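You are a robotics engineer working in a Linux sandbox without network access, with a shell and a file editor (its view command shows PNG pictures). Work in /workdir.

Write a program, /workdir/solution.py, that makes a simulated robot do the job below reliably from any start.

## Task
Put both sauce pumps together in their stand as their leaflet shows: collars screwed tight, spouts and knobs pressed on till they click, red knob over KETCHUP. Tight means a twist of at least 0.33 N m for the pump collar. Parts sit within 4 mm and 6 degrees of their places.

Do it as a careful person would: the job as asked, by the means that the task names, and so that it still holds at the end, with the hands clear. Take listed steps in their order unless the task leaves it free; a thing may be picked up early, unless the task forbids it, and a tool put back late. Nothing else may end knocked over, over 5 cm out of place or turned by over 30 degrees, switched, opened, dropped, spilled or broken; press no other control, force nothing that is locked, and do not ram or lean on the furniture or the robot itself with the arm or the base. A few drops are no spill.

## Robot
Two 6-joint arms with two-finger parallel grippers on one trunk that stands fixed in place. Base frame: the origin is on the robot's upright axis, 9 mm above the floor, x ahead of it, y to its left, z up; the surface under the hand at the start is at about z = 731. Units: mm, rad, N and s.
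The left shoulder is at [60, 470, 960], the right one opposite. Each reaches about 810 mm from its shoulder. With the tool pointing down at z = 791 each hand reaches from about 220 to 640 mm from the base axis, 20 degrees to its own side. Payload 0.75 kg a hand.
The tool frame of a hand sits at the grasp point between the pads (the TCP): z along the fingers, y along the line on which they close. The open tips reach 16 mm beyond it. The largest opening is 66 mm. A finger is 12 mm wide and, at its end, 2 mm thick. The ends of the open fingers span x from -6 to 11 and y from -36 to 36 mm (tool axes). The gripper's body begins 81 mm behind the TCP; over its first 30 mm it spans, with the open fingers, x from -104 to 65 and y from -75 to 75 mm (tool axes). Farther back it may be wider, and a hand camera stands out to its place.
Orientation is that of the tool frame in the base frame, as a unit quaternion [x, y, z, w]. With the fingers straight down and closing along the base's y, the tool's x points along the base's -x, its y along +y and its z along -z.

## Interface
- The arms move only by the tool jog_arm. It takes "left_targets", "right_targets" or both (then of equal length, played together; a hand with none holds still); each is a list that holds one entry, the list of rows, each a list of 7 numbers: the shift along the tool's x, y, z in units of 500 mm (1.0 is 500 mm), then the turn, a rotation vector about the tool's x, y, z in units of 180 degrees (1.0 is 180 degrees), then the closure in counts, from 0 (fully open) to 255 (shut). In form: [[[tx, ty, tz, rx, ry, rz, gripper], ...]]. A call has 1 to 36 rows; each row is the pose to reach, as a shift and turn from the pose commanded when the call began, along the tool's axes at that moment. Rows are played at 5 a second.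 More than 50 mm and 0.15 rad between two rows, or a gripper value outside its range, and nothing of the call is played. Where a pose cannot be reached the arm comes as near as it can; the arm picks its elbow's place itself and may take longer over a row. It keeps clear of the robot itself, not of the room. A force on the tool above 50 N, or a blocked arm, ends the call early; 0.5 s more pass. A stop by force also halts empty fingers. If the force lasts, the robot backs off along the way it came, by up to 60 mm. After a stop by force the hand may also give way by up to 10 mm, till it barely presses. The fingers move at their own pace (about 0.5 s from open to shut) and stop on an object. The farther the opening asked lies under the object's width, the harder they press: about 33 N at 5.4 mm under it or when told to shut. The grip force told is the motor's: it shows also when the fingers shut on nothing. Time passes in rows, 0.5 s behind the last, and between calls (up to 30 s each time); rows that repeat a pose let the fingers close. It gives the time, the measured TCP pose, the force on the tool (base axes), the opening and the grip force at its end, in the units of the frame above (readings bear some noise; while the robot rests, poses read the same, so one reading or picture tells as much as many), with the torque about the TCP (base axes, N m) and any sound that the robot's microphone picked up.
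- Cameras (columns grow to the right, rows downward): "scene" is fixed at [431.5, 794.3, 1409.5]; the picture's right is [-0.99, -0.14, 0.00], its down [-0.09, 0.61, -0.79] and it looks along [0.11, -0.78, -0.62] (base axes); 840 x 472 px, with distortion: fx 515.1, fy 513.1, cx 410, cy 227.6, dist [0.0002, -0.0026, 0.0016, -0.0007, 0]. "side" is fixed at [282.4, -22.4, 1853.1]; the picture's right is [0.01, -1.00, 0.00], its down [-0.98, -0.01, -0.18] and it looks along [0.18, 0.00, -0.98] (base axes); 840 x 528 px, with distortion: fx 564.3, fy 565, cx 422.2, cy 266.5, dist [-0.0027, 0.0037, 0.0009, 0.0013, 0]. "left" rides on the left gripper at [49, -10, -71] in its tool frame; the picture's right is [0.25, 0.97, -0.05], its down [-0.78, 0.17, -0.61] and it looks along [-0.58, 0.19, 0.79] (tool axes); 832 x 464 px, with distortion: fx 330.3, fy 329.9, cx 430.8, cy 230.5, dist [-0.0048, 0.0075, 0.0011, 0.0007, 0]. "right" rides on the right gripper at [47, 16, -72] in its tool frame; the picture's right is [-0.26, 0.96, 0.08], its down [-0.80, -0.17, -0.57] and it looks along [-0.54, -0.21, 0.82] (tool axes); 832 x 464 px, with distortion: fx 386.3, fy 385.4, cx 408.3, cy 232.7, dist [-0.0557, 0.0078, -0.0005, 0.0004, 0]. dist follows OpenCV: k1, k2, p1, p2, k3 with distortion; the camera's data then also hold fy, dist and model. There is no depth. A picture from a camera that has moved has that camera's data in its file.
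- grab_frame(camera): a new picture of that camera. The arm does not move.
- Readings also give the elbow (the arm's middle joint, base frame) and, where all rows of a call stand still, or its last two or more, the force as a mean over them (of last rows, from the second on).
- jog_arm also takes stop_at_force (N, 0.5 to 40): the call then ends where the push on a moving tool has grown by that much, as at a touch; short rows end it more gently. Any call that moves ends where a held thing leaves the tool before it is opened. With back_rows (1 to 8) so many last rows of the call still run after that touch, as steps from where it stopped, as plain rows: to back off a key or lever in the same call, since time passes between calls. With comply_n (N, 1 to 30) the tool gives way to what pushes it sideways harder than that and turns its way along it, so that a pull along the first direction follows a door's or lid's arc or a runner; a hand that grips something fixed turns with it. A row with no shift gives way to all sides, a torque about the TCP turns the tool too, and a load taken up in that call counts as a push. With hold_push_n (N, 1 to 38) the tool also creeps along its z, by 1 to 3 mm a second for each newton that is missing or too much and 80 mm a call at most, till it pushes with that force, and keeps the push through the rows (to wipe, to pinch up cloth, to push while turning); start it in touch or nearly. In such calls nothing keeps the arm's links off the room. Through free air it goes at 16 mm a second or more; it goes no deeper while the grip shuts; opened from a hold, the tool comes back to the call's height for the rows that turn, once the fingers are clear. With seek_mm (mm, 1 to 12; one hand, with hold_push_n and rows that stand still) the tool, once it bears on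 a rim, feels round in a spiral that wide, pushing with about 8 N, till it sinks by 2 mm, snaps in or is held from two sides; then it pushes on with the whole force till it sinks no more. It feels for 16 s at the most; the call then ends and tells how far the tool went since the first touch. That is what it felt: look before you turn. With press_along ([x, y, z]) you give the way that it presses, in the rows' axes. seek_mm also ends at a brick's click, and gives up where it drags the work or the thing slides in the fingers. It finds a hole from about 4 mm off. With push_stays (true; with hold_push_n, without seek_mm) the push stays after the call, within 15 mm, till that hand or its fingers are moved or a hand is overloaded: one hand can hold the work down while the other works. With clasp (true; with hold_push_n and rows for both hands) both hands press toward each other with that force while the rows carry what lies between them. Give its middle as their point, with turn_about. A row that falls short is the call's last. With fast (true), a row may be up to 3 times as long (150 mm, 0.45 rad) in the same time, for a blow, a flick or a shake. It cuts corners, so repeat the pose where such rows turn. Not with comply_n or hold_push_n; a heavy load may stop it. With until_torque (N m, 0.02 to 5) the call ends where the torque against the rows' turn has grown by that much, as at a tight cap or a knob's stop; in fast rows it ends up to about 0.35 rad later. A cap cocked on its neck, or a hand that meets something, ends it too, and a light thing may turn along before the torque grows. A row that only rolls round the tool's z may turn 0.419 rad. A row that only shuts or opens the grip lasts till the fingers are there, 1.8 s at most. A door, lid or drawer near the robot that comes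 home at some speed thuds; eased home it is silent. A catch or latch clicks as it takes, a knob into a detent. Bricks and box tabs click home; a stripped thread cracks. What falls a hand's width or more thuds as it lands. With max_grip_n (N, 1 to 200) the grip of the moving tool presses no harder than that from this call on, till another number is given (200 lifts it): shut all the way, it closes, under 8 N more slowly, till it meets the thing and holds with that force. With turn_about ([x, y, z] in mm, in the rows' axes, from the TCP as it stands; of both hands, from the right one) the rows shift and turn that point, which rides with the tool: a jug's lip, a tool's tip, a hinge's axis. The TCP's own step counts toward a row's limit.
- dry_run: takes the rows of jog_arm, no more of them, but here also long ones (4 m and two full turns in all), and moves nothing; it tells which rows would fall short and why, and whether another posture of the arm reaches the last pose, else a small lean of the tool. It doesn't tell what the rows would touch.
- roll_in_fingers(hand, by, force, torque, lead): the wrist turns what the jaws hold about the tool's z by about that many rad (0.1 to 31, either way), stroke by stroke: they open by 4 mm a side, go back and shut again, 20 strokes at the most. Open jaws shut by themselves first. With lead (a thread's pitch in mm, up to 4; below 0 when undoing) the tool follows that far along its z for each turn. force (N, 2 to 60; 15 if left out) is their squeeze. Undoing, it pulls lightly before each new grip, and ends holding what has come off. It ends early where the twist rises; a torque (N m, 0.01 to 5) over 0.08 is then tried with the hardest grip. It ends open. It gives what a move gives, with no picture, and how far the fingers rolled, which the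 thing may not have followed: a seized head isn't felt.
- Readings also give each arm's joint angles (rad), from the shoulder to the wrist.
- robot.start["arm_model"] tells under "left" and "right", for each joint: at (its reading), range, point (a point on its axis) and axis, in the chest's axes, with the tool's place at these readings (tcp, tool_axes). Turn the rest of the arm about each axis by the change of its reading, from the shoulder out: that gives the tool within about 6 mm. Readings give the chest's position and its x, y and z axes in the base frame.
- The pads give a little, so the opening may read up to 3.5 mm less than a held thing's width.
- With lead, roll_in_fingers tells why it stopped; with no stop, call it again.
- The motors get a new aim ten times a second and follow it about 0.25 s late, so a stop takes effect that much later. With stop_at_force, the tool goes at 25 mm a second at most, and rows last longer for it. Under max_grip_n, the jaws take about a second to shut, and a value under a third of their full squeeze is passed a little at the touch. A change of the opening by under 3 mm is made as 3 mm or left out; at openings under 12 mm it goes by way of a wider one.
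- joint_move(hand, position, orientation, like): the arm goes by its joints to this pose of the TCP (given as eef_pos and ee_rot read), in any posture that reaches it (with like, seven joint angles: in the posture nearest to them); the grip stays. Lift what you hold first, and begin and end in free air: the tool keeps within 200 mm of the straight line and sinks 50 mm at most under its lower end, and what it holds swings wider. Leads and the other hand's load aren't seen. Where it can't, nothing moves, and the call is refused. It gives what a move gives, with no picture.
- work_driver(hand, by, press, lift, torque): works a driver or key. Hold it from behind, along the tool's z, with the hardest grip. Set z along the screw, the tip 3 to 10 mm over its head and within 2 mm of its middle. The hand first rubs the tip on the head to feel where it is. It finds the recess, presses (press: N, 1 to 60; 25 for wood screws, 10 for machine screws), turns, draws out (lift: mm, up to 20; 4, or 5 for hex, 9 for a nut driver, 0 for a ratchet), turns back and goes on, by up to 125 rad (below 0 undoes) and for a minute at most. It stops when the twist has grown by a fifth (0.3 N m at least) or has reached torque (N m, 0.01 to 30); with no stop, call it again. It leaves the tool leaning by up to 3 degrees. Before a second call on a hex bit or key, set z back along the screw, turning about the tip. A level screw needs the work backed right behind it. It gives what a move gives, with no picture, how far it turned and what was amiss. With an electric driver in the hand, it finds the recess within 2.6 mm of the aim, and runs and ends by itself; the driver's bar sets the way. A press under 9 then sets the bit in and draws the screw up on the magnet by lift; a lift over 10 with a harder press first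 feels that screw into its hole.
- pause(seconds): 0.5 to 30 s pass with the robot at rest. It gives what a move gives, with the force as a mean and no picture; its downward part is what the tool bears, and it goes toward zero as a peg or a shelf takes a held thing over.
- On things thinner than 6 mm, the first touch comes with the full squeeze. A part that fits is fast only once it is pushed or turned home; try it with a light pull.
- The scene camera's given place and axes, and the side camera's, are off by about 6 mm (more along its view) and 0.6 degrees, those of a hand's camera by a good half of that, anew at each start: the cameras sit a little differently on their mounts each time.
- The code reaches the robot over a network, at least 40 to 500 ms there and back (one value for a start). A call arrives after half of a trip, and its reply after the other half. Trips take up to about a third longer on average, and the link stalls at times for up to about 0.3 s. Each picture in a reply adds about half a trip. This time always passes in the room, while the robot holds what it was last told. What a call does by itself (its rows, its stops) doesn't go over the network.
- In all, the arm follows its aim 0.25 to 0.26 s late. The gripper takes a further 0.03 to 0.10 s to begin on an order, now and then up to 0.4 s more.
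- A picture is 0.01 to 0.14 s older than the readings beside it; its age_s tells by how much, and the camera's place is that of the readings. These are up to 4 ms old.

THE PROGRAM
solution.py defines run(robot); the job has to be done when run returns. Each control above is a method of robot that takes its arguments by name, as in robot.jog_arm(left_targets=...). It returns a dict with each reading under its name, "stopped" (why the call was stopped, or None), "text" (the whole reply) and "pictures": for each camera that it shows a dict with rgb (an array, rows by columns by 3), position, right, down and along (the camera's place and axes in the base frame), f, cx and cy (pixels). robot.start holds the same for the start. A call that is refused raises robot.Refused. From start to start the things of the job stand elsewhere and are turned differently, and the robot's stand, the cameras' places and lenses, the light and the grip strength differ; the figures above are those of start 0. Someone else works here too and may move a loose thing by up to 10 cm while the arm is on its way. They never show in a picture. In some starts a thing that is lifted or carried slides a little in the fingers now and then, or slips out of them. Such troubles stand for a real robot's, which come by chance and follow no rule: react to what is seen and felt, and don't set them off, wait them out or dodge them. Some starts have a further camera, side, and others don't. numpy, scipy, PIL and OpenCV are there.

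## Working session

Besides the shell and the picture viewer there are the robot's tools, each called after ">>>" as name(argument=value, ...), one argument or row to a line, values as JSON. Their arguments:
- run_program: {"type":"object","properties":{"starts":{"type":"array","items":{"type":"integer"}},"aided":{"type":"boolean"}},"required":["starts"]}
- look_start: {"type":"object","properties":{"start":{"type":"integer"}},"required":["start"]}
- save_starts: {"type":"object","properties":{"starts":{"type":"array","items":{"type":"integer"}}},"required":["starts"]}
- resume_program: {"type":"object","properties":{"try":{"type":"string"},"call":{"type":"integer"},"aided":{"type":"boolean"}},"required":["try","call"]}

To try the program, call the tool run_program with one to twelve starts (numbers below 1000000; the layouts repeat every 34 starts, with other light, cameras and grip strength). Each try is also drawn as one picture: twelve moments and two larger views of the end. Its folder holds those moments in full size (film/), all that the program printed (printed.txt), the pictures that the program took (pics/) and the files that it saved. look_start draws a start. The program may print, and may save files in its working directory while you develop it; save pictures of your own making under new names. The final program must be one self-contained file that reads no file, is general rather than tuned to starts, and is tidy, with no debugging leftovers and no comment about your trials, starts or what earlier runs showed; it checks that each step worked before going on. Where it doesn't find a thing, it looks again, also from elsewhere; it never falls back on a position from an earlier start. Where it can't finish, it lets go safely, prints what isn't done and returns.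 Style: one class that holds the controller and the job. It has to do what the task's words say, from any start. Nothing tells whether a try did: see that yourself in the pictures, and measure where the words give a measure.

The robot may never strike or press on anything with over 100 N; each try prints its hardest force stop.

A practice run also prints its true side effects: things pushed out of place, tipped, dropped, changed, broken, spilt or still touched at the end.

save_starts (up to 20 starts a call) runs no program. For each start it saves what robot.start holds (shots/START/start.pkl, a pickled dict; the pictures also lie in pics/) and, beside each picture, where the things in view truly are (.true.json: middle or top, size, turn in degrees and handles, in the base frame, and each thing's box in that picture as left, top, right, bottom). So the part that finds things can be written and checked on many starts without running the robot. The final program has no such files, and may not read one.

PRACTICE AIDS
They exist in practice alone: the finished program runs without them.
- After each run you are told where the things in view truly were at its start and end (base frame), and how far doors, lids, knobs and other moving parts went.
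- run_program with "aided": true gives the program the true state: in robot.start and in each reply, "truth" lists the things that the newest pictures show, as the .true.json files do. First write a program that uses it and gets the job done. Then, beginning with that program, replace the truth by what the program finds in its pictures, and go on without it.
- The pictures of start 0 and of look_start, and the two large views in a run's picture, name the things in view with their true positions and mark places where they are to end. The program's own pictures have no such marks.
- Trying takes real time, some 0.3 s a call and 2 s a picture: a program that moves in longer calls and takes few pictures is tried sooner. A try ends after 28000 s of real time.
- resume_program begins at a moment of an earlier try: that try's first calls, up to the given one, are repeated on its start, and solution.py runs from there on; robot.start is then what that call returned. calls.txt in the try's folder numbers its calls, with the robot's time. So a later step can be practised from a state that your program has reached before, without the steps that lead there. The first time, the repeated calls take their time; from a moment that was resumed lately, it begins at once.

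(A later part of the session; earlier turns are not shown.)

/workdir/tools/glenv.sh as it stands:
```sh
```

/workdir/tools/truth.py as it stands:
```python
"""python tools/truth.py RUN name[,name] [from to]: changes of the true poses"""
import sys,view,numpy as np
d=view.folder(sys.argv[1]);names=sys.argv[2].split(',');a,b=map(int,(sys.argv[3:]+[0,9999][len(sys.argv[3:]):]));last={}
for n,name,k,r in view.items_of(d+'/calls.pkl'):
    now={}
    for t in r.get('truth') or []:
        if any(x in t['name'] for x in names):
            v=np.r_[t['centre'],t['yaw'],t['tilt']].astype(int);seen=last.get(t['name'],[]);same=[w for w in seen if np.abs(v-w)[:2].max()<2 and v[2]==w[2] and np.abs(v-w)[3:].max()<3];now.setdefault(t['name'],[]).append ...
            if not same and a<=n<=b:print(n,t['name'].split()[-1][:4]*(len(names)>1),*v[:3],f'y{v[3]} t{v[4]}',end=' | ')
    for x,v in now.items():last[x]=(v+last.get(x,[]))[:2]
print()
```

```bash
cd /workdir && sed -n 285,506p code/h_job.py
```

```text
        self.stir(berth.host)
        self.check_held(arm, *cameras)
        for mouth in (kind.mouth - 23, 22.3) if kind.name == "collar" else (kind.mouth,):
            if not any(enter(mouth, attempt) for attempt in range(3)):
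                raise RuntimeError(f"the {kind.name} does not go in")
        if not tight:
            for height in [mouth - 20] * (mouth - kind.drop > 40) + [kind.drop]:
                sink(height)
        return cameras

    def insert(self, arm, berth):
        """Puts the held part in; a push fit is pressed at least hard enough to stay."""
        part, kind = arm.held, berth.kind
        part.clicks = self.clicks
        cameras = self.lower_in(arm, berth)
        way, arm.held = gap(self.pose_of(part), self.over(berth, kind.drop))[3:], None
        self.seat(part, berth, self.in_frame(berth.host, self.pose_of(part)))
        self.loosen(part, (1.5, 1.5, 2, 1, 1, 3))
        tool = self.point_ahead(arm, part, cameras)
        part.T = shifted(berth.T, kind.drop * Z * (kind.proud > 3))
        self.loosen(part, (2, 2, 3, 1, 1, 3))
        if kind.force:
            self.press(arm, shifted(tool, way), kind.force)
        self.set_upright(arm, part, cameras)
        self.withdraw(arm)
        self.blur(part, (0, 0, 0, 0, 0, 4 * (kind.name == "plunger")))
        self.check_seat(part, *cameras)

    def point_ahead(self, arm, part, cameras):
        """Turns a spout that the hand holds in its socket to the front; gives the tool's pose that also sets it upright."""
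        tool = self.pose_of(arm.tool)
        for _ in range(3 * (part.kind.name == "spout")):
            self.blur(part, (1.5, 1.5, 4, .3, .3, .5))
            self.inspect(part, *cameras)
            W = self.pose_of(part)
            off = np.mean([heading(self.in_frame(frame, W)) for frame in (part.parent, self.stand)])
            righting = about(Z, -off) @ aligning(W[:3, 2], self.pose_of(part.parent)[:3, 2])
            tool = swung(self.pose_of(arm.tool), righting, apply(W, 7 * Z))
            self.robot.say("point_ahead", round(off / DEG, 1), gap(np.eye(4), part.T)[:2] / DEG, part.fit)
            if abs(off) < 1.5 * DEG:
                break
            self.glide(arm, tool, 2)
            part.T = pose(at=part.T[:3, 3])
        return tool

    def set_upright(self, arm, part, cameras):
        """Draws the rod of a plunger over the middle of its barrel, while a push keeps the barrel from tipping."""
        tool, aside = self.pose_of(arm.tool), np.zeros(3)
        for _ in range(4 * (part.kind.name == "plunger")):
            self.stir(part.parent)
            self.blur(part, (2, 2, 0, .3, .3, .5))
            self.inspect(part, *cameras)
            lean = (self.pose_of(part) - self.mat.T)[:3, 2]
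            self.robot.say("set_upright", lean / DEG, part.fit)
            if norm(lean) < 2 * DEG:
                break
            aside = np.clip(aside - 52 * lean, -8, 8)
            for force in (14, 0):
                self.glide(arm, shifted(tool, aside), 2, -force * Z)

    def seat(self, part, berth, T):
        part.T, part.parent, part.bay, part.known = T, berth.host, berth.bay, True
        self.seated[berth.kind.name, berth.bay] = part

    def pose_in(self, berth, part):
        """The pose of a part in the host of a berth, if it lies there; else None."""
        kind = berth.kind
        T, level = nearest_like(kind, self.in_frame(berth.host, self.pose_of(part)), berth.T), pose(at=min(kind.mouth, 2 * kind.shape.middle[2]) * Z * (not kind.pushes))
        miss = gap(berth.T @ level, T @ level)
        self.robot.say("pose_in", kind.name, miss / ([DEG] * 3 + [1] * 3), part.fit)
        straight = norm(miss[:2]) < (16 if kind.proud > 3 else 4) * DEG and abs(miss[2]) < (20 if kind.proud > 3 else 6) * DEG
        return T if straight and norm(miss[3:5]) < (3.4 if kind.name == "pan" else 4.5) and -6 < miss[5] < kind.proud else None

    def check_seat(self, part, *cameras):
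        """Makes sure that a part lies in its berth; what is hidden in the barrel must not show anywhere near."""
        kind, berth = part.kind, self.berth(part.kind, part.bay)
        self.stir(berth.host)
        shows = self.inspect(part, *cameras)
        if kind.name in HIDDEN:
            astray = (self.find(part, self.views[-len(cameras):]) > PLAIN
                      and norm((self.pose_of(part) - self.over(berth, kind.mouth))[:3, 3]) < 150)
            T = self.pose_in(berth, part) if astray else berth.T
        else:
            T = self.pose_in(berth, part) if shows or self.find(part, self.views[-len(cameras):]) else None
        if T is None:
            self.hang(part, self.mat, (2, 2, 2, 1, 1, 1))
            self.seated.pop((kind.name, part.bay)).bay = None
            raise RuntimeError(f"the {kind.name} is not in its place")
        part.T, part.parent, part.known = T, berth.host, True
        part.home = {"plunger": T[2, 3] - kind.seat[2] < 2, "collar": False}.get(kind.name, not kind.pushes or self.clicks > part.clicks)

    def keep_track(self, part, camera):
        """Looks at a seated part, and follows it if it plainly shows close by instead."""
        self.inspect(part, camera)
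        host, was, belief = part.parent, self.pose_of(part), self.belief()
        if part.fit is None or part.fit > PLAIN:
            return
        if self.find(part, self.views[-1:]) > PLAIN and norm((self.pose_of(part) - was)[:3, 3]) < 45:
            self.hang(part, host, (2, 2, 2, 1, 1, 1))
        else:
            self.believe(belief)
            part.parent, part.known = host, True

    def press(self, arm, home, most):
        """Pushes the tool down to a pose, harder whenever it is held up, until a click is heard or the push is at its most."""
        def height():
            return (self.pose_of(arm.tool) - home)[2, 3]

        clicks, force = self.clicks, 3
        while self.clicks == clicks and height() > 0 and force <= most:
            was = height()
            self.glide(arm, shifted(home, (was - 3) * Z), 3, -force * Z)
            force += 4 * (was - height() < 2)
        easing = np.outer(np.r_[force - 8:0:-5, 0, 0], -Z)
        self.drive(arm, self.trace(arm, [shifted(home, height() * Z)] * len(easing)), easing)

    def push_home(self, part):
        """Presses a push fit that has been put in: a plunger down on its spring, the others until they click."""
        kind, pushes = part.kind, part.kind.pushes
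        places = np.array([self.pose_of(part), self.over(self.berth(kind, part.bay), -5)])
        costs = [self.holds(arm, part, places, self.grips_of(pushes), pushes.jaws, 35)[0] for arm in self.arms]
        costs = [(now + then.clip(None, 30)) / 2 + pushes.costs for now, then in costs]
        if not np.isfinite(np.min(costs)):
            raise RuntimeError(f"the {kind.name} cannot be reached")
        hand, number = np.unravel_index(np.argmin(costs), np.shape(costs))
        arm = self.arms[hand]
        tool, cameras = self.surround(arm, part, pushes, number), [arm.hand]
        if kind.name == "spout":
            cameras = self.onlookers(arm, self.pose_of(part)[:3, 3] + 30 * Z, self.reach(arm, np.array([tool, backed(tool, 42)]))[0])
        self.open_to(arm, 0)
        if arm.grasp and not self.grips_well(arm):
            raise RuntimeError(f"the {kind.name} is not in the grip")
        tool = self.point_ahead(arm, part, cameras)
        self.press(arm, shifted(tool, (kind.seat[2] - part.T[2, 3] - 8) * Z), 43)
        self.set_upright(arm, part, cameras)
        self.withdraw(arm)
        self.loosen(part, (2, 2, 2, .7, .7, 3))
        self.check_seat(part, *cameras)

    def widest_swing(self, collar):
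        """The arm, the grip and the first and last azimuth of the widest swing round a collar's axis."""
        axis, found = pose(at=self.over(self.berth(collar.kind, collar.bay), 4)[:3, 3]), []
        for arm, (tips, *_) in itertools.product(self.arms, grips((0, 0, 15), 0, tilts=range(20, 91, 5), beyond=10, play=0)):
            grip = stretched(tips, self.scale) @ pose(at=-TIPS)
            azimuths = np.arctan2(*(axis[:3, 3] - arm.shoulder)[1::-1]) + np.arange(70, -71, -4) * DEG
            tools = axis @ pose(about(Z, azimuths)) @ grip
            q, margin = self.reach(arm, tools, BENT)
            room = self.room(shifted(tools, -4 * Z), hand_balls(58 * self.scale), self.obstacles(collar), 9).min(0)
            ends = np.flatnonzero(np.diff(np.r_[False, (margin > .02) & (q[:, 4] > .27) & (room > 2), False]))
            found += [(b - a + q[a:b, 4].min(), Record(arm=arm, grip=grip, first=azimuths[a], last=azimuths[b - 1]))
                      for a, b in ends.reshape(-1, 2) if b - a > 4]
        if not found:
            raise RuntimeError("the collar cannot be reached")
        return max(found, key=lambda swing: swing[0])[1]

    def screw(self, collar):
        """Turns a collar down, stroke by stroke, until it is tight.

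        It is run down with so light a grip that the fingers slide at the thread's end, before the stand would turn along.
        When it resists or sinks no more, the full grip turns it by small steps and the twist is read after each.
        The hand bears down all the while, as the lid lies loose on its jar.
        """
        swing, pivot, lid = self.widest_swing(collar), self.pose_of(collar)[:3, 3], collar.parent
        arm, first, last, berth = swing.arm, swing.first, swing.last, self.berth(lid.kind, lid.bay)

        def tool_at(azimuth):
            return pose(about(Z, azimuth), pivot) @ swing.grip

        def height():
            return collar.T[2, 3] - collar.kind.seat[2]

        def shut(squeeze):
            if arm.opening:
                self.drive(arm, [self.angles(arm)])
                arm.squeeze = squeeze
                self.open_to(arm, 0)

        def sweep(start, end, squeeze=0):
            tools = tool_at(start + (end - start) * eased(abs(end - start) / .115))
            if squeeze:
                shut(squeeze)
                sunk = min((self.pose_of(arm.tool) - tools[0])[2, 3], 0)
                self.drive(arm, self.trace(arm, shifted(tools, sunk * Z)), -.3 * min(squeeze, 20) * Z)
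                self.robot.say("sweep", round((end - start) / DEG), squeeze, round(sunk, 1), arm.moment[2], arm.force, arm.width, gap(tool_at(end), self.pose_of(arm.tool))[2:] / ([DEG] + [1] * 3))
            else:
                arm.opening, arm.squeeze = 58 * self.scale, FULL_SQUEEZE
                self.drive(arm, self.trace(arm, tools))
            return arm.moment[2]

        def wrench(start):
            twists = []
            while start > last and len(twists) < 12:
                twists.append(sweep(start, start - 2.5 * DEG, FULL_SQUEEZE))
                start -= 2.5 * DEG
                runs_free = len(twists) > 2 and max(twists[-4:]) < .22
                if runs_free or twists[-1] > VERY_TIGHT or sum(twist > TIGHT for twist in twists) > 3:
                    break
            return start, max(twists) > VERY_TIGHT or sum(twist > TIGHT for twist in twists) > 1

        def put_lid_back():
            move = self.over(berth) @ inverse(self.pose_of(lid))
            pivot[:], start = self.pose_of(collar)[:3, 3], np.clip(middle - heading(move) / 2, last, first)
            sweep(first, start)
            shut(FULL_SQUEEZE)
            tool, lid.T = move @ self.pose_of(arm.tool), berth.T
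            self.loosen(lid, (2, 2, 3, 2, 2, 3))
            self.close_in(arm, shifted(tool, (lid.kind.mouth + 2) * Z), 1.3, 5)
            self.wiggle(arm, shifted(tool, -4 * Z))
            self.open_to(arm, 58 * self.scale)
            self.keep_track(lid, arm.hand)
            pivot[:] = self.pose_of(collar)[:3, 3]
            sweep(start + heading(move), first)

        arm.opening, arm.jaws = 58 * self.scale, np.array([[58, 48.6]])
        middle = np.clip(np.arctan2(*(pivot - arm.shoulder)[1::-1]), last + 15 * DEG, first - 10 * DEG)
        self.make_room(arm, self.reach(arm, tool_at(np.linspace(first, last, 5)), BENT)[0])
        self.travel(arm, self.reach(arm, backed(tool_at(middle), 30), BENT)[0])
        self.look(arm.hand)
        pivot, azimuth, turned, heights, stalled, tight = self.pose_of(collar)[:3, 3], middle, 0, {}, False, False
        self.close_in(arm, tool_at(middle), 1.3)
        while turned < 10 * np.pi and not tight:
            heights[turned] = height()
```

```bash
cd /workdir && . tools/env.sh; grep -n "put_in" runs/037_start264/trace.txt | awk '{print $2,$4,$5,$6}' | tr '\n' ';'; echo; grep "xx\|!!" runs/037_start264/trace.txt | cut -c1-150 | head -40
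```

```text
22 put_in pan 0;56 put_in grate 0;82 put_in jar 1;107 put_in jar -1;158 put_in lid 1;197 put_in lid -1;222 put_in barrel 1;257 put_in barrel -1;282 put_in ball 1;306 put_in ball -1;328 put_in spring 1;382 put_in spring -1;415 put_in plunger 1;451 put_in plunger -1;
 119  205.4      !! stopped in row 4 (right hand): the held thing left the tool; the commanded pose is now the measured one
 119  205.4      xx travel RuntimeError('the right arm was stopped in row 4 (right hand): the held thing left the tool; the commanded pose is now the 
 119  205.4     xx carry RuntimeError('the right arm was stopped in row 4 (right hand): the held thing left the tool; the commanded pose is now the me
 119  205.4    xx insert RuntimeError('the right arm was stopped in row 4 (right hand): the held thing left the tool; the commanded pose is now the me
 325  537.5      !! None heard: thud
 364  599.7    xx insert RuntimeError('the spring does not go in')
 486  765.9     xx check_seat RuntimeError('the plunger is not in its place')
 486  765.9    xx insert RuntimeError('the plunger is not in its place')
 488  773.5     xx approach RuntimeError('the plunger has moved')
 488  773.5    xx pick RuntimeError('the plunger has moved')
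 503  815.8    xx insert RuntimeError('the plunger has slid in the grip')
 506  819.0    xx insert RuntimeError('the plunger has slid in the grip')
 510  833.2      !! stopped in row 8 (right hand): the force on the tool passed its limit at 50 N (the readings are from after the stop); the commande
 510  833.2      xx glide RuntimeError('the right arm was stopped in row 8 (right hand): the force on the tool passed its limit at 50 N (the readings 
 510  833.2     xx close_in RuntimeError('the right arm was stopped in row 8 (right hand): the force on the tool passed its limit at 50 N (the reading
 510  833.2    xx set_down RuntimeError('the right arm was stopped in row 8 (right hand): the force on the tool passed its limit at 50 N (the readings
 514  839.1      !! stopped in row 8 (right hand): the force on the tool passed its limit at 50 N (the readings are from after the stop); the commande
 514  839.1      xx glide RuntimeError('the right arm was stopped in row 8 (right hand): the force on the tool passed its limit at 50 N (the readings 
 514  839.1     xx close_in RuntimeError('the right arm was stopped in row 8 (right hand): the force on the tool passed its limit at 50 N (the reading
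 514  839.1    xx set_down RuntimeError('the right arm was stopped in row 8 (right hand): the force on the tool passed its limit at 50 N (the readings
 558  927.4    xx choose RuntimeError('the plunger is not to be seen')
 594 1005.4    xx choose RuntimeError('the plunger is not to be seen')
 630 1084.8    xx choose RuntimeError('the plunger is not to be seen')
 666 1164.8    xx choose RuntimeError('the plunger is not to be seen')
```

```bash
cd /workdir && . tools/env.sh; ts_ 037_264 452 522 150; python tools/truth.py 037_264 "pump plunger,pump barrel" 478 512 2>&1 | cut -c1-220 | tail -20
```

```text
453 look R stand 0.77 plu34:0.67
454 glide R [436.4 -434.3 827.4] t30 a178 err [-0.2 -0. 1.4] F [1.3 0.2 2.1] w 27.8
455 look R stand 0.73 plu34:0.64
456 glide R [432.4 -434.5 812. ] t30 a178 err [-0.8 -0.4 0.3] F [0.5 -0.2 1.8] w 27.8
457 open_to R 0.00 -> 9.8
458 glide R [432.4 -434.5 847. ] t30 a178 err [0.5 0.1 -0.4] F [0.1 0.1 -4.1] w 9.8
459 look R stand 0.64 plu34:0.55 held [427.4 -434. 785.2] tilt 0.4 yaw -1.8
459 insert R plunger#-1
461 glide L [559. 19.3 949.2] t41 a-40 err [-0.2 0.4 0. ] F [10.6 -8.4 -0.5] w 28.0
464 look R L stand 0.74 plu34:0.56 held [578.3 -97.7 889.2] tilt 0.3 yaw -100.1
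465 glide R [576.3 -103.1 936.9] t30 a80 err [-0.6 -0.9 -2.8] F [15. 7.8 0.1] w 10.0
466 glide R [576.3 -103.1 936.9] t30 a80 err [-0.1 -0.8 -2.7] F [1.7 0.4 -1.1] w 10.0
467 glide R [576.3 -103.1 936.9] t30 a80 err [-0.7 -1. 2.9] F [-2. -1.2 -2.5] w 10.0
468 glide R [576.3 -103.1 936.9] t30 a80 err [0.6 -0.7 -1.5] F [1.6 -0.3 3.2] w 10.0
470 look R L stand 0.72 bar30:0.59 plu34:0.58 held [578.3 -98.2 874.9] tilt 0.5 yaw -100.4
471 glide R [576.3 -103.2 926.7] t30 a80 err [0. 0.2 3.1] F [11.8 6.7 1.2] w 10.0
473 look R L stand 0.72 bar30:0.47 plu34:0.49 held [578.3 -97.4 869.4] tilt 0.5 yaw -100.3
473 press R [576.1 -102.9 898.8] t30 a80 35
474 glide R [576.1 -102.9 926.8] t30 a80 err [-0.7 -1. -1.9] F [0.4 0.5 -0.9] w 10.0
475 glide R [576.1 -102.9 921.9] t30 a80 err [-0.5 -0.2 -5.1] F [-4.4 -3.1 2.7] w 10.0
476 glide R [576.1 -102.9 913.7] t30 a80 err [0.1 -0. -1.7] F [11.6 6.4 2.1] w 10.0
477 glide R [576.1 -102.9 909. ] t30 a80 err [-0.1 -0. -1.1] F [11.1 6.6 2.2] w 10.0
478 glide R [576.1 -102.9 904.9] t30 a80 err [-0.1 -0.2 1.1] F [2.5 1.5 3.9] w 10.0
479 glide R [576.1 -102.9 903. ] t30 a80 err [-1.8 -1.1 -5.3] F [-4.6 -2.9 4.4] w 10.0
482 look R L stand 0.71 bar30:0.53 plu34:0.37
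482 set_upright [-0. -0.2 0. ] 0.37037037037037035
483 open_to R 28.05 -> 28.0
483 rise 1 [7. 6.2 5.5]
484 glide R [574.2 -113.6 937.1] t30 a80 err [-0.9 1.1 -2.2] F [0.7 1. -3.5] w 28.0
484 check_seat plunger#34 R left
486 look R L stand 0.71 bar30:0.38 plu34:0.33
486 refit plunger#34 0.62 [590. -103.2 835.3] tilt 7.6 yaw -8.5
486 pose_in plunger [6.3 3.7 -0. 12.4 -7.9 -3.2] 0.625
486 xx check_seat RuntimeError('the plunger is not in its place')
486 xx insert RuntimeError('the plunger is not in its place')
486 recover
486 pose_in plunger [6.3 3.7 -0. 12.4 -7.9 -3.2] 0.625
486 plan plunger#34 arr(1, 4, 4) 6 -> {cost=0.82 arm=right grip=40 spot=None} 
486 pick R plunger#34 40
488 look R stand 0.69 bar30:0.46 plu34:0.00
488 find plunger#34 0.41 [587.3 -82.7 840.2] tilt 15.9 yaw 54.9
488 refit plunger#34 0.67 [584.3 -87.7 837.5] tilt 9.2 yaw 127.5
488 xx approach RuntimeError('the plunger has moved')
488 xx pick RuntimeError('the plunger has moved')
488 recover
488 pose_in plunger [6.6 -6.3 -0. 7.5 8.9 -0.9] 0.6666666666666666
488 plan plunger#34 arr(1, 4, 4) 8 -> {cost=2.33 arm=right grip=26 spot=None}
488 pick R plunger#34 26
490 look R stand 0.76 plu34:0.64
491 glide R [575.3 -109.9 909.5] t48 a81 err [0.1 -0.7 -0.9] F [-8.8 -4.4 0.5] w 28.0
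492 look R stand 0.74 plu34:0.61
493 glide R [576.8 -103.4 894.9] t48 a83 err [-0.6 -0.8 -0.3] F [-8.6 -6. 1.4] w 28.0
494 open_to R 0.00 -> 10.0
495 glide R [576.8 -103.4 929.9] t48 a83 err [0.1 0.1 -3.1] F [1. 0.5 -4.8] w 10.0
496 glide R [576.9 -103.3 946.8] t47 a83 err [-0.6 0.1 -1.5] F [0.8 0.7 -4.6] w 10.0
497 look R stand 0.61 pan23:0.52 lid27:0.25 plu34:0.22 held [578.4 -87.2 888.5] tilt 7.2 yaw -97.4
497 insert R plunger#-1
497 park left
503 look R L stand 0.64 lid27:0.28 bar30:0.00 spo31:0.33 plu34:0.14 held [579. -90.8 901.5] tilt 1.2 yaw 169.7
503 xx insert RuntimeError('the plunger has slid in the grip')
503 recover
503 insert R plunger#-1
506 look R L stand 0.66 lid27:0.33 bar30:0.00 spo31:0.39 plu34:0.14 held [580.5 -90.3 900.7] tilt 1.7 yaw 170.1
506 xx insert RuntimeError('the plunger has slid in the grip')
506 recover
506 set_down R arr(39, 4, 4)
509 look R stand 0.34 plu34:0.22 held [351.9 -311.1 787.6] tilt 1.6 yaw 34.5
510 !! stopped in row 8 (right hand): the force on the tool passed its limit at 50 N (the readings are from after the stop); the commanded pose is now
510 xx glide RuntimeError('the R arm was stopped in row 8 (right hand): the force on the tool passed its limit at 50 N (the readings are from after th
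510 xx close_in RuntimeError('the R arm was stopped in row 8 (right hand): the force on the tool passed its limit at 50 N (the readings are from after
510 xx set_down RuntimeError('the R arm was stopped in row 8 (right hand): the force on the tool passed its limit at 50 N (the readings are from after
510 recover
510 set_down R arr(3, 4, 4)
511 hop R [354.4 -306.1 839.8] t44 a-146 err [-2.9 -0.7 4.3] 
513 look R stand 0.19 plu34:0.15 held [343.4 -298.6 783.3] tilt 6.4 yaw 21.4
514 !! stopped in row 8 (right hand): the force on the tool passed its limit at 50 N (the readings are from after the stop); the commanded pose is now
514 xx glide RuntimeError('the R arm was stopped in row 8 (right hand): the force on the tool passed its limit at 50 N (the readings are from after th
514 xx close_in RuntimeError('the R arm was stopped in row 8 (right hand): the force on the tool passed its limit at 50 N (the readings are from after
514 xx set_down RuntimeError('the R arm was stopped in row 8 (right hand): the force on the tool passed its limit at 50 N (the readings are from after
514 recover
514 set_down R arr(3, 4, 4)
515 hop R [355. -295.7 835. ] t48 a-158 err [-1.5 0. 5.8] 
517 look R stand 0.35 plu34:0.22 held [358. -310.6 774.7] tilt 7.8 yaw 66.2
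518 glide R [368.4 -299.1 803.1] t46 a-120 err [3.2 -0.7 9.5] F [-4.9 -4.8 14.7] w 10.0
519 open_to R 28.05 -> 28.0
519 rise 1 [7. 6.2 5.5]
520 glide R [381.4 -285.8 843.7] t45 a-119 err [0.8 -1.1 0.9] F [0.2 -0.7 -4.6] w 28.0
521 look R stand 0.39 plu34:0.11
521 refit plunger#34 0.00 [360.8 -310.3 755.2] tilt 7.7 yaw 66.6
521 seek plunger#34
478 plun 576 -93 880 y21 t0 | 479 plun 574 -94 872 y21 t0 | 480 plun 576 -93 872 y20 t0 | 495 barr 577 -93 859 y-125 t0 | 495 plun 577 -93 904 y20 t0 | 496 barr 577 -93 878 y-125 t1 | 496 plun 576 -93 923 y20 t1 | 499 ba
```

```bash
cd /workdir && . tools/env.sh; sed -n 1,60p tools/view.py; python tools/view.py 037_264 482,486,488 zoom=578,-97,880 mode=orl r=70 px=260 cols=6
```

```text
"""python tools/view.py RUN N[:cam][,N..] [zoom=part#|held|shape] [mode=o|r|l] [cols=3] [r=60] [px=400]"""
import sys,glob,pickle,numpy as np,cv2
sys.path[:0]=['/workdir/tools','/workdir/build']
from sol import *
from sheet import sheet
PAL=np.random.default_rng(3).integers(40,255,(256,3)).astype('u1');PAL[0]=0;PAL[1]=(30,70,30);PAL[3]=70;PAL[255]=0
def items_of(path):
    out=[]
    with open(path,'rb') as f:
        while 1:
            try:out.append(pickle.load(f))
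            except Exception:return out
def folder(r):return r if '/' in r else glob.glob(f'/workdir/runs/{r}')[0] if glob.glob(f'/workdir/runs/{r}') else sorted(glob.glob(f'/workdir/runs/{r.replace("_","_start")}' if '_' in r else f'/workdir/runs/{r}_*')+glob.glob(f'/workdir/runs/{r.replace("_","_start")}_*'))[0]
def undist(bgr,p):
    real,ideal=(np.array([[p['f'],0,p['cx']],[0,fy,p['cy']],[0,0,1]]) for fy in(p.get('fy',p['f']),p['f']))
    return cv2.remap(bgr,*cv2.initUndistortRectifyMap(real,np.array(p.get('dist',np.zeros(5)),float),None,ideal,bgr.shape[1::-1],cv2.CV_32FC1),cv2.INTER_CUBIC,borderMode=cv2.BORDER_REPLICATE)
INDEX={}
def file_of(d,k):
    if d not in INDEX:
        import json;INDEX[d]={}
        for f in sorted(glob.glob(d+'/pics/*.json')):
            if '.true' not in f:j=json.load(open(f));INDEX[d].setdefault((tuple(j['position']),tuple(j['along']),j.get('age_s')),f[:-4]+'png')
    p=k['pic'];return INDEX[d].get((tuple(map(float,p['position'])),tuple(map(float,p['along'])),p.get('age_s')),f"{d}/pics/{k['n']:03}_{k['name']}.png")
def image(d,k):return undist(cv2.imread(file_of(d,k)),k['pic'])
def draw(bgr,k,mode='o',zoom=None,r=60,px=400):
    p=k['pic'];Ci=inverse(k['C']);f=p['f'];cen=np.array([p['cx'],p['cy']]);h,w=bgr.shape[:2];ang=np.arctan2(p['right'][2],-p['down'][2])
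    if mode=='l':bgr=PAL[k['labels'] if k['labels'].ndim==2 and k['labels'].shape[1]>1 else cv2.imdecode(k['labels'],0)]
    A=np.eye(3)[:2];size=(w,h)
    if k['name'] in HANDS and abs(ang)>np.pi/2:A=np.array([[-1.,0,w-1],[0,-1,h-1]])
    if zoom is not None:
        if zoom=='tips':P=apply(Ci@min(k['tools'].values(),key=lambda t:np.abs(apply(Ci@t[0],TIPS)[:2]).sum()/max(apply(Ci@t[0],TIPS)[2],1))[0],TIPS)
        elif ',' in zoom:P=apply(Ci,np.array(eval(zoom),float))
        else:
            g=[x for x in k['frames'] if x[0]!='finger' and(zoom=='held' and x[5] or str(x[4])==zoom or x[0]==zoom)]
            P=min((apply(scaled(Ci@x[1],x[2]),MESHES[x[0]].middle) for x in g),key=lambda P:norm(P[:2])+1e3*(P[2]<0)) if g else np.array([0,0,100.])
        m=P[:2]/P[2]*f+cen;s=px/2/(r*f/P[2]);A=cv2.getRotationMatrix2D(tuple(m),np.degrees(ang),s);A[:,2]+=px/2-m;size=(px,px)
    im=cv2.warpAffine(bgr,A,size,flags=cv2.INTER_NEAREST if mode=='l' else cv2.INTER_CUBIC)
    if mode!='r':
        e=outline([(MESHES[x[0]],scaled(Ci@x[1],x[2])) for x in k['frames']],f,3 if zoom is None else 5/s);uv=(e.P[:,:2]/e.P[:,2:]*f+cen)@A[:,:2].T+A[:,2]
        for (u,v),i in zip(uv,e.item):
            if 0<=u<size[0]-1 and 0<=v<size[1]-1:im[round(v):round(v)+1+(zoom is not None),round(u):round(u)+1+(zoom is not None)]=(255,255,255) if mode=='l' else (255,0,255) if k['frames'][i][0] in KINDS else (0,255,255)
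    return im
if __name__=='__main__':
    d=folder(sys.argv[1]);K=items_of(d+'/looks.pkl');o=dict(a.split('=') for a in sys.argv[3:]);ims=[];lab=[]
    for t in sys.argv[2].split(','):
        n,_,cam=t.partition(':');a,_,b=n.partition('-')
        for k in K:
            if int(a)<=k['n']<=int(b or a) and k['name'].startswith(cam):
                for m in o.get('mode','o'):ims.append(draw(image(d,k),k,m,o.get('zoom'),float(o.get('r',60)),int(o.get('px',400))));lab.append(f"{k['n']} {k['name']}")
    sheet(ims,'/workdir/v/a.png',min(len(ims),int(o.get('cols',4 if 'zoom' in o else 2))),float(o.get('scale',1)),labels=lab)
```

View /workdir/v/a.png

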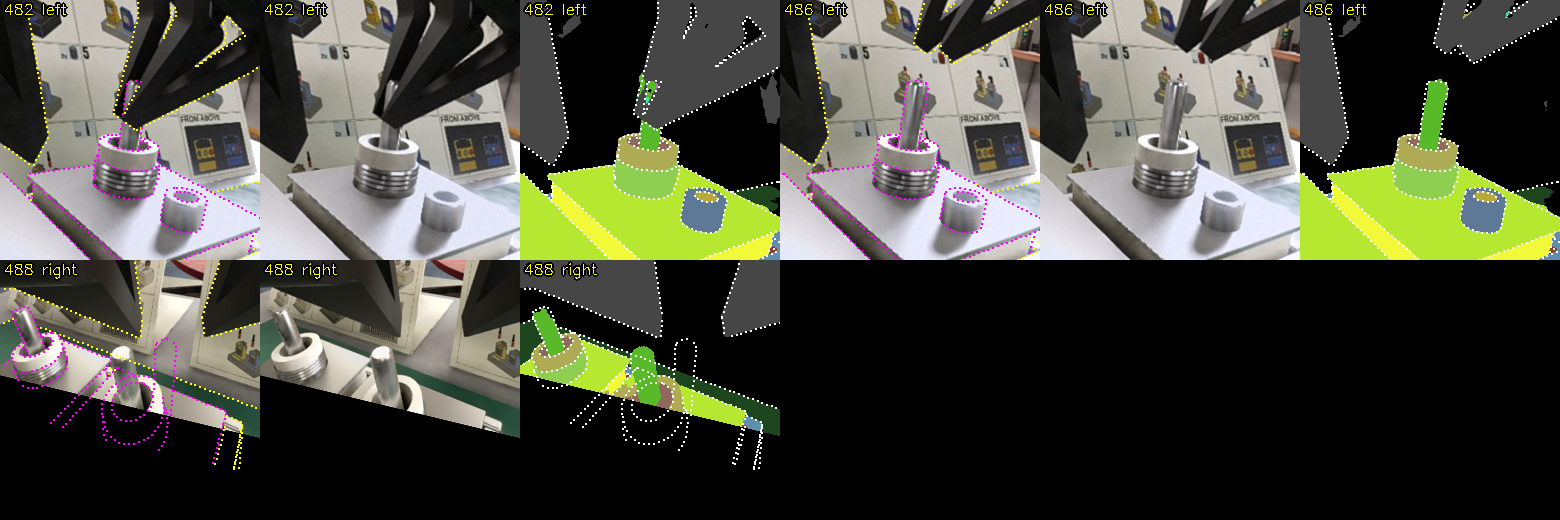

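```bash
cd /workdir && cat code/e_know.py
```

```text
# -------------------------------------------------------------------------------------------------- the job

FAINT, PLAIN = .2, .45
HASTY, THOROUGH = 1, 14
TIGHT, VERY_TIGHT = .42, .6
PASSING, SLIDING = (.2, .2, .2, .6, .6, .6), (.6, 2.6, .6, .8, .25, .8)


class PumpAssembly:
    """Knows where things are, moves the arms and does the job.

    All that has a place is a frame in one tree: parts hang from the mat, from the part that they sit in or from a
    hand. One Kalman filter holds these frames, the common scale of the parts and the offsets of the joints.
    A step that goes wrong raises RuntimeError and is tried again from what is then seen.
    """

    def __init__(self, robot):
        self.robot, self.net, self.random = robot, load_net(), np.random.default_rng(0)
        self.frames, self.parts, self.views, self.arms, self.cameras, self.seated = [], [], [], [], {}, {}
        self.offsets, self.moves, self.clicks = np.r_[-.03, np.zeros(12)], 0, 0
        self.balances, self.surveyed, self.troubled, self.wanted = {}, False, False, None
        self.P = np.diag(np.r_[.04, np.tile([.6, .5, .6, 1.7, 1.7, 4], 2) * DEG] ** 2)
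        self.mat = self.add_frame(None, np.eye(4), np.zeros(6), "mat")
        self.stand = self.add_part(STAND, (0, 0, .2, .7, .7, 0))
        self.landmarks = [self.mat] + [self.add_frame(self.mat, np.eye(4), (0, 0, 0, 1.5, 1.5, 0), f"holder{number}")
                                       for number in range(len(HOLDERS))]
        self.add_frame(self.mat, pose(about(Y, .52), (165, 0, 0)), shape="leaflets")
        for number, hand in enumerate(HANDS):
            self.arms.append(Record(hand=hand, shoulder=np.array([60., 470 * SIDE[hand], 960]), opening=WIDE_OPEN,
                                    slot=slice(1 + 6 * number, 7 + 6 * number), trim=np.zeros(6),
                                    parked=np.array([-.1 * SIDE[hand], -.45, 1.95, 0, 1.25, 0]), aim=None,
                                    in_step=False, held=None, squeeze=FULL_SQUEEZE, last_opening=WIDE_OPEN))
        self.note(robot.start)
        for arm, other in zip(self.arms, self.arms[::-1]):
            arm.other, arm.last_seen = other, arm.reading
            arm.tool = self.add_frame(None, np.eye(4), PASSING, arm=arm)
            arm.fingers = [self.add_frame(arm.tool, np.eye(4), shape="finger") for _ in range(2)]
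            arm.mount = inverse(arm.reading) @ camera_pose(robot.start["pictures"][arm.hand])
            self.cameras[arm.hand] = self.add_frame(arm.tool, arm.mount, (.35, .35, .35, 3, 3, 4))
        for name, picture in robot.start["pictures"].items():
            self.balances[name] = white_balance(picture["rgb"])
            if name not in HANDS:
                self.cameras[name] = self.add_frame(None, camera_pose(picture), (.5, .5, .5, 7, 7, 7))

    # ------------------------------------------------------------------------------------- where things are

    @property
    def scale(self):
        return np.exp(self.offsets[0])

    def add_frame(self, parent, T, spread=None, shape=None, arm=None):
        frame = Record(parent=parent, T=T, shape=shape, arm=arm, slot=None, known=True, number=len(self.frames),
                       scales=shape not in (None, "finger"))
        self.frames.append(frame)
        if spread is not None:
            frame.slot, self.P = slice(len(self.P), len(self.P) + 6), np.pad(self.P, (0, 6))
            self.loosen(frame, spread)
        return frame

    def add_part(self, kind, spread):
        part = self.add_frame(self.mat, np.eye(4), spread, kind.name)
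        vars(part).update(kind=kind, known=kind is STAND, bay=None, fit=None, doubted=False, home=False,
                          picks=0, misses=0, missed=[], shunned=0, red=.3)
        self.parts.append(part)
        return part

    def blur(self, frame, spread):
        """Makes a frame more unsure by a spread (degrees, mm); a held part turns about the grip."""
        root = np.diag(np.multiply(spread, [DEG] * 3 + [1] * 3))
        if frame.scales and frame.parent and frame.parent.arm:
            root[3:, :3] = skew(TIPS / 2 - frame.T[:3, 3]) @ root[:3, :3]
        self.P[frame.slot, frame.slot] += root @ root.T

    def loosen(self, frame, spread, keep=0.):
        """Makes a frame as unsure as the spread says, keeping a share of what was known."""
        self.P[frame.slot] *= keep
        self.P[:, frame.slot] *= keep
        self.blur(frame, np.multiply(spread, np.sqrt(1 - keep ** 2)))

    def size(self, frame):
        return self.scale if frame and frame.scales else 1

    def angles(self, arm):
        return arm.q + self.offsets[arm.slot]

    def base_of(self, frame):
        if frame.parent:
            return self.pose_of(frame.parent)
        return links(frame.arm.shoulder, self.angles(frame.arm))[3] if frame.arm else np.eye(4)

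    def pose_of(self, frame):
        return self.base_of(frame) @ stretched(frame.T, self.size(frame.parent))

    def in_world(self, frame, T):
        return self.pose_of(frame) @ stretched(T, self.size(frame))

    def in_frame(self, frame, W):
        return stretched(inverse(self.pose_of(frame)) @ W, 1 / self.size(frame))

    def hang(self, part, parent, spread):
        part.T, part.parent = self.in_frame(parent, self.pose_of(part)), parent
        self.loosen(part, spread)

    def twists(self, frame):
        """How a frame turns and shifts, about the origin, with each of the filter's unknowns."""
        J, base = self.twists(frame.parent) if frame.parent else np.zeros((6, len(self.P))), self.base_of(frame)
        R, shift = base[:3, :3], base[:3, :3] @ frame.T[:3, 3] * self.size(frame.parent)
        if frame.arm:
            J[:, frame.arm.slot] = joint_twists(frame.arm.shoulder, self.angles(frame.arm))
        if frame.parent and frame.parent.scales:
            J[3:, 0] += shift
        if frame.slot:
            J[:, frame.slot] = np.block([[R, 0 * R], [skew(base[:3, 3] + shift) @ R, R * self.size(frame.parent)]])
        return J

    def belief(self):
        return self.offsets, [frame.T for frame in self.frames], self.P.copy()

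    def believe(self, belief, step=None):
        self.offsets, poses, self.P = belief[0], belief[1], belief[2].copy()
        for frame, T in zip(self.frames, poses):
            frame.T = nudged(T, step[frame.slot]) if frame.slot and step is not None else T
        if step is not None:
            self.offsets = self.offsets + step[:len(self.offsets)]

    # ---------------------------------------------------------------------------------------------- looking

    def in_sight(self, view):
        """The frames that a view may show, and their meshes and poses in its camera."""
        to_camera, frames, items = inverse(self.pose_of(view.camera)), [], []
        for frame in self.frames:
            if frame.shape and frame.known and (view.moves == self.moves or not frame.parent or not frame.parent.arm):
                shape, M = MESHES[frame.shape], scaled(to_camera @ self.pose_of(frame), self.size(frame))
                middle = apply(M, shape.middle)
                if (np.abs(middle[:2]) < middle[2] * view.centre * 1.1 / view.focal + 1.7 * shape.radius).all():
                    frames.append(frame)
                    items.append((shape, M))
        return frames, items

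    def fit(self, views, wanted, shaken=False):
        """Fits all that is unsure to the outlines of some frames; gives (points matched, points due) for each.

        The sides of a long part count only as far as its ends match too.
        """
        start, step, numbers = self.belief(), np.zeros(len(self.P)), {frame.number for frame in wanted}
        if shaken:
            step = self.random.multivariate_normal(step, self.P, check_valid="ignore", method="eigh")
            self.believe(start, step)
        for cooling in .55 ** np.arange(12):
            H, g, widest, tally = np.zeros_like(self.P), np.zeros_like(step), 0, np.zeros((len(self.frames), 4))
            for view in views:
                frames, items = self.in_sight(view)
                which = [k for k, frame in enumerate(frames) if frame.number in numbers
                         and (frame.shape != "finger" or frame.parent is view.camera.parent)]
                edge, C = outline(items, view.focal, 9, which), self.pose_of(view.camera)
                slope = np.c_[edge.normal, -(edge.normal * edge.P[:, :2]).sum(1) / edge.P[:, 2]] @ C[:3, :3].T
                zoom = view.focal / edge.P[:, 2]
                rows = np.c_[np.cross(apply(C, edge.P), slope), slope] * zoom[:, None]
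                spread, moves, camera = np.zeros(len(rows)), {}, self.twists(view.camera)
                for k in np.unique(edge.item):
                    A, own = self.twists(frames[k]) - camera, edge.item == k
                    A[3:, 0] -= C[:3, :3] @ items[k][1][:3, 3] * frames[k].scales
                    spread[own], moves[k] = np.sqrt(np.abs((rows[own] @ (A @ self.P @ A.T) * rows[own]).sum(1))), A
                spread, grain = np.minimum(spread, 25) * cooling, np.hypot(.6, .2 * zoom)
                offset, trust, hidden = edge_offsets(view, edge, 2.5 * spread + 4 * grain)
                weight = trust / (1 + (offset / (1.5 * grain + 1.2 * spread)) ** 2) ** 2 / (grain ** 2 + spread ** 2 / 10)
                for k, A in moves.items():
                    own = edge.item == k
                    terms = np.c_[rows[own], offset[own], grain[own]]
                    S = terms.T @ (terms * weight[own, None]) * 25 / (25 + own.sum())
                    S -= np.outer(S[7], S[7]) / (S[7, 7] + 6)
                    H, g = H + A.T @ S[:6, :6] @ A, g + A.T @ S[:6, 6]
                    marks, M = own & ~hidden & [(trust > 0) & (np.abs(offset) < 2 * grain), own], items[k][1]
                    ends = (np.abs((edge.P - M[:3, 3]) @ M[:3, 1]) > 90 * self.scale ** 2) & (frames[k].shape in LONG)
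                    tally[frames[k].number] += np.r_[marks, marks & ends].sum(1)
                    widest = max(widest, np.median(spread[own] / grain[own]))
            P = np.linalg.solve(np.eye(len(H)) + self.P @ H, self.P)
            step = P @ (g + H @ step)
            self.believe(start, step)
            if widest < .6 and cooling < 1:
                break
        self.P, (matched, due, ends_matched, ends_due) = (P + P.T) / 2, tally.T
        return np.c_[np.minimum(matched, 2.5 * due * (ends_matched + 1) / (ends_due + 1)), due]

    def take_in(self, pictures):
        """Corrects what is known by new pictures, and notes which parts do not show where they should."""
        views = [develop(self.net, picture) for picture in pictures.values()]
        for view, name in zip(views, pictures):
            view.camera, view.moves = self.cameras[name], self.moves
        wanted, fingers = self.landmarks + self.parts, []
        for arm in self.arms:
            if arm.hand in pictures:
                self.note_pose(arm, camera_pose(pictures[arm.hand]) @ inverse(arm.mount), arm.q)
            keep, arm.last_seen = np.exp(-span(arm.last_seen, arm.reading) / 150), arm.reading
            arm.tool.T = nudged(np.eye(4), gap(np.eye(4), arm.tool.T) * keep)
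            self.loosen(arm.tool, PASSING, keep)
            for finger, side in zip(arm.fingers, (np.eye(4), MIRROR)):
                finger.T = side @ pose(at=Y * arm.width / 2)
            fingers += arm.fingers * (not self.surveyed)
        start, tries = self.belief(), []
        while len(tries) < (2 if self.surveyed else 12) and not any(found.quality > .62 for found in tries):
            matched, due = self.fit(views, wanted + fingers, bool(tries)).T
            quality = sum(matched[frame.number] for frame in wanted) / (sum(due[frame.number] for frame in wanted) + 10)
            tries.append(Record(quality=quality, belief=self.belief(), matched=matched, due=due))
            self.believe(start)
        best = max(tries, key=lambda found: found.quality)
        for part in self.parts:
            whole = [other.number for other in self.parts if other is part or part is self.stand and other.bay is not None]
            matched, due = best.matched[whole].sum(), best.due[whole].sum()
            part.fit = matched / due if due >= (90 if part is self.stand else 20) else None
        amiss = [part.number for part in self.parts if part.fit is not None and part.fit < .3]
        if amiss and self.surveyed:
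            self.fit(views, [frame for frame in wanted if frame.number not in amiss])
        elif best.quality > .4 or self.surveyed:
            self.believe(best.belief)
        else:
            return 0
        for view in views:
            view.camera = Record(parent=self.mat, T=self.in_frame(self.mat, self.pose_of(view.camera)), slot=None,
                                 arm=None)
        self.views = self.views[-11:] + views
        return best.quality

    def pictures(self, *cameras):
        taken = {name: self.listen(self.robot.grab_frame(camera=name))["pictures"][name] for name in cameras}
        return {name: dict(picture, rgb=cv2.transform(picture["rgb"], self.balances[name])) for name, picture in taken.items()}

    def look(self, *cameras):
        """Takes pictures in; a loose part that does not show at its place is followed if it plainly stands nearby."""
        self.take_in(self.pictures(*cameras))
        for part in self.parts * self.surveyed:
            if part.parent is self.mat and part.bay is None and part.fit is not None:
                was, belief, part.doubted = part.T, self.belief(), part.fit < FAINT
                if part.doubted and self.find(part, self.views[-len(cameras):], HASTY) > PLAIN and part.flat:
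                    part.doubted = span(part.T, was, 300 * (part is self.stand)) > 150
                if part.doubted:
                    self.believe(belief)
                    part.known, part.fit = True, 0

    def inspect(self, part, *cameras):
        """Looks at a part and tells whether it may be there; where it shows badly, poses farther off are tried."""
        def score(poses):
            return likeness(part.kind, self.in_frame(self.mat, self.in_world(part.parent, poses)), views)

        self.look(*cameras)
        views, loose = self.views[-len(cameras):], part.parent is self.mat
        if part.fit is not None and part.fit < PLAIN:
            tries, former = [(part.fit, self.belief())], score(part.T)
            self.loosen(part, (2.5, 12, 2.5, 5, 1, 5) if part.parent.arm else (5, 5, 8, 4, 4, 1 if loose else 4))
            start = self.belief()
            poses = nudged(part.T, 1.5 * self.random.multivariate_normal(np.zeros(6), self.P[part.slot, part.slot], 1000))
            slides = np.outer(range(-100, 101, 20) if part.shape in LONG else [0], Y)
            for part.T in [*part.T @ pose(at=slides), *poses[np.argsort(-score(poses))[:4]]]:
                matched, due = self.fit(views, [part])[part.number]
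                if matched > max(PLAIN, part.fit + .15) * (due + 5) and score(part.T) > former - .1:
                    tries.append((matched / (due + 5), self.belief()))
                self.believe(start)
            part.fit, best = max(tries, key=lambda found: found[0])
            self.believe(best)
        return part.fit is None or part.fit > FAINT or not loose and score(part.T) > .3

    def ground(self, points, margin=0):
        """The height of the mat or the table under points of the mat's frame."""
        return np.where((np.abs(points[..., :2] + (19.9, 0)) + margin < (159.9, 410.2)).all(-1), 0, TABLE_Z)

    def unexplained(self, kind, view):
        """A view without those labels of a kind of part that known parts explain, and with the depth of what is built."""
        worth, labels, C, (frames, items) = kind.worth, view.labels.copy(), view.camera.T, self.in_sight(view)
        rows, columns = np.nonzero(worth[labels] > .5)
        rays, taken = rays_through(view, rows, columns), np.zeros_like(labels)
        landing = apply(C, rays * -C[2, 3] / np.minimum(rays @ C[2, :3], -.01)[:, None])
        taken[rows, columns] = cast([item for item in items if worth[item[0].labels].max() > .5], rays)[1]
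        taken = (cv2.dilate(taken, np.ones((9, 9)))[rows, columns] > 0) | (np.abs(landing[:, :2] + (40, 0)) > (350, 620)).any(1)
        labels[rows[taken], columns[taken]] = BEYOND
        border = cv2.morphologyEx(labels, cv2.MORPH_GRADIENT, np.ones((5, 5)))[rows, columns] > 0
        hints = self.random.permutation(np.flatnonzero(border & ~taken))[::2][:40]
        pieces = np.searchsorted(kind.pieces, ALIKE[labels[rows[hints], columns[hints]]])
        sights = np.c_[0 * rays + C[:3, 3], rays @ C[:3, :3].T, labels[rows, columns]][~taken]
        grid = np.mgrid[4:labels.shape[0]:8, 4:labels.shape[1]:8]
        built = [item for frame, item in zip(frames, items) if frame is self.stand or getattr(frame, "bay", None) is not None]
        coarse = cast(built, rays_through(view, *grid.reshape(2, -1)))[0].reshape(grid[0].shape).astype("f")
        depth = np.where(worth[labels] > .5, *(
            cv2.resize(grown(coarse, None), labels.shape[::-1], interpolation=cv2.INTER_NEAREST)
            for grown in (cv2.dilate, cv2.erode)))
        labels[np.isin(labels, STAND.shape.labels) & (worth[labels] < 0)] = L.room
        return Record(**{**vars(view), "labels": labels, "depth": depth}, sights=sights, hints=rays[hints, :2], pieces=pieces)

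    def scatter(self, kind, sights, count):
        """Random poses of a kind of part, each on a line of sight that shows its label; the first ones rest on the ground."""
        origin, ray, label = np.split(self.random.choice(sights, count), [3, 6], axis=1)
        leans = self.random.normal(size=(count, 3)) * self.random.choice([.15, .4, 1.5], (count, 1))
        leans[:1200] = 0
        poses = pose(turn(leans) @ about(Z, self.random.uniform(0, 2 * np.pi, count))) @ self.random.choice(kind.rests, count)
        poses = shifted(poses, -apply(poses, kind.corners.reshape(-1, 3))[..., 2:].min(1) * Z)
        dot = kind.dots[(self.random.random((count, len(kind.dots))) + (kind.names == label)).argmax(1)]
        dot, fall = (poses @ pose(at=dot))[:, :3, 3], np.minimum(ray[:, 2:], -.02)
        level = np.where(np.arange(count) < 900, self.ground(origin + ray * (dot - origin)[:, 2:] / fall),
                         TABLE_Z + 140 * self.random.random(count) ** 2)
        return shifted(poses, origin + ray * (level[:, None] + (dot - origin)[:, 2:]) / fall - dot)

    def guesses(self, kind, views, effort=THOROUGH):
        """Place by place, likely poses (in the mat's frame) of a kind of part among the pixels that nothing known explains."""
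        def score(poses):
            points = apply(poses, kind.corners.reshape(-1, 3)[::3])
            rests = np.interp((points[..., 2] - self.ground(points)).min(1), [-30, -2, 3, 20],
                              [-1, 0, 0, -.4 if kind.name == "ball" else -.05])
            return likeness(kind, poses, views) + coverage(kind, poses, views) + rests * len(views)

        def climb(poses):
            for size in .7 ** np.arange(9):
                steps = self.random.normal(0, size, (len(poses), 16, 6)) * np.repeat([.25, 1 + kind.shape.radius / 9], 3)
                steps[:, 0], steps[:, 2::2] = 0, steps[:, 2::2] * [.2, .2, 1, 1, 1, .2]
                tries = nudged(poses[:, None] @ middle, steps) @ inverse(middle)
                scores = score(tries.reshape(-1, 4, 4)).reshape(len(poses), -1)
                poses = tries[np.arange(len(poses)), scores.argmax(1)][np.argsort(-scores.max(1))]
                poses = distinct(kind, poses, .3, int(5 + 14 * effort * size ** 2))
            return poses

        views, effort = [self.unexplained(kind, view) for view in views], max(round(effort / len(views)), 1)
        sights, middle = np.concatenate([view.sights for view in views]), pose(at=kind.dots.mean(0))
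        if len(sights) < 12:
            return
        berths = [self.berth(kind, bay) for bay in kind.bays]
        poses = np.r_[self.scatter(kind, sights, 1500 * effort),
                      [self.in_frame(self.mat, self.in_world(berth.host, berth.T)) for berth in berths]]
        poses, turned = poses[np.argsort(-score(poses))], turned_round(kind, kind.rests)
        quarters = (middle @ pose(Rotation.create_group("O").as_matrix()) @ inverse(middle))[:24 * (effort > 1)]
        for _ in range(4):
            best = climb(distinct(kind, poses[:99 * effort], .4, 12 * effort))
            foot = ((best[0] - turned) @ middle)[:, :3, 3] * [1, 1, 0] + apply(best[0], kind.shape.V)[:, 2].min() * Z
            near = climb(np.r_[shifted(turned, foot), best, best[0] @ quarters])
            scores = score(near)
            yield near[scores > max(.9 * scores[0], .3)]
            poses = poses[np.argsort(norm(((poses - best[0]) @ middle)[:, :2, 3]) < 50, kind="stable")]

    def find(self, part, views, effort=THOROUGH):
        """Seeks a part in some views, anywhere but in mid-air; tells how well it fits there.

        A hollow part has the same outline upside down, so that is believed only if it fits much better.
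        """
        self.hang(part, self.mat, np.zeros(6))
        former, part.known, tries = [part.T] if part.known else [], False, [(0, part.T)]
        for poses in itertools.chain([former], self.guesses(part.kind, views, effort)):
            for part.T in poses:
                for _ in range(2):
                    part.known = True
                    self.loosen(part, (5, 5, 6, 3, 3, 2.5))
                    matched, due = self.fit(views, [part])[part.number]
                    lower = shifted(self.pose_of(part), np.outer([-4, -8, -12], Z))
                    if matched > .3 * (due + 15) and self.clearance(part, lower, self.obstacles(part), 1) < 0:
                        tries.append((matched / (due + 15), part.T))
                    if not .15 < matched / (due + 15) < .75:
                        break
            part.known = False
            if max(found[0] for found in tries) > .6 and (poses is not former or effort == HASTY):
                break
        doubt = .18 if part.shape in HOLLOW else .05
        part.fit, part.T = max(tries, key=lambda found: found[0] - doubt * (found[1][2, 2] < -.5))
        part.known = bool(part.fit > 0)
        self.lay(part, 1.5)
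        if part.known and part.kind.name == "knob":
            part.red = self.redness(part, L.knob)
        return part.fit

    def lay(self, part, slack):
        """Takes a loose part not to sink into the ground, and to rest flat on it if it nearly does."""
        kind, points = part.kind, apply(part.T, part.kind.shape.V)
        sunk = (self.ground(points, 6) - points[:, 2]).max()
        part.T, part.flat = shifted(part.T, max(sunk - 1.2 * (kind.name != "ball"), 0) * Z), False
        middle = apply(part.T, kind.shape.middle)
        if kind.name == "ball":
            part.T, part.flat = pose(at=middle - kind.shape.middle), sunk > -3
            return self.loosen(part, (0, 0, 0, slack, slack, 1))
        if kind.turns == ROUND:
            part.T = part.T @ pose(about(Z, np.arctan2(part.T[2, 1], part.T[2, 0])))
        for up in kind.rests[:2, 2, :3] if kind.name == "spout" else [*kind.rests[:, 2, :3], -Z]:
            flat = swung(part.T, aligning(part.T[:3, :3] @ up, Z), middle)
            air, rocking = apply(flat, kind.shape.V)[:, 2].min() - self.ground(middle), .3 if abs(up[2]) > .99 else 1
            if part.T[2, :3] @ up > .9 and span(flat, part.T, max(kind.shape.radius, 40)) < 3.5 and abs(air) < 3:
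                part.T, part.flat = shifted(flat, -air * Z), True
                return self.loosen(part, (rocking, rocking, slack, slack, slack, .5))
        return self.loosen(part, (2.5, 2.5, 1.5 * slack, slack, slack, 1))

    def redness(self, frame, label, side=0):
        """How red the pixels with a label are on a frame, or on its one side."""
        colours = [np.zeros((0, 3))]
        for view in self.views:
            rows, columns = np.nonzero(view.labels == label)
            rays, M = rays_through(view, rows, columns), inverse(self.in_frame(frame, self.pose_of(view.camera)))
            depth, _, owner = cast([(MESHES[frame.shape], M)], rays)
            colours.append(view.rgb[rows, columns][(owner == 0) & (apply(inverse(M), rays * depth[:, None])[:, 1] * side >= 0)])
        red, green, _ = np.concatenate(colours).T
        return np.median((red - green) / (red + green + 1)) if len(red) else 0
```

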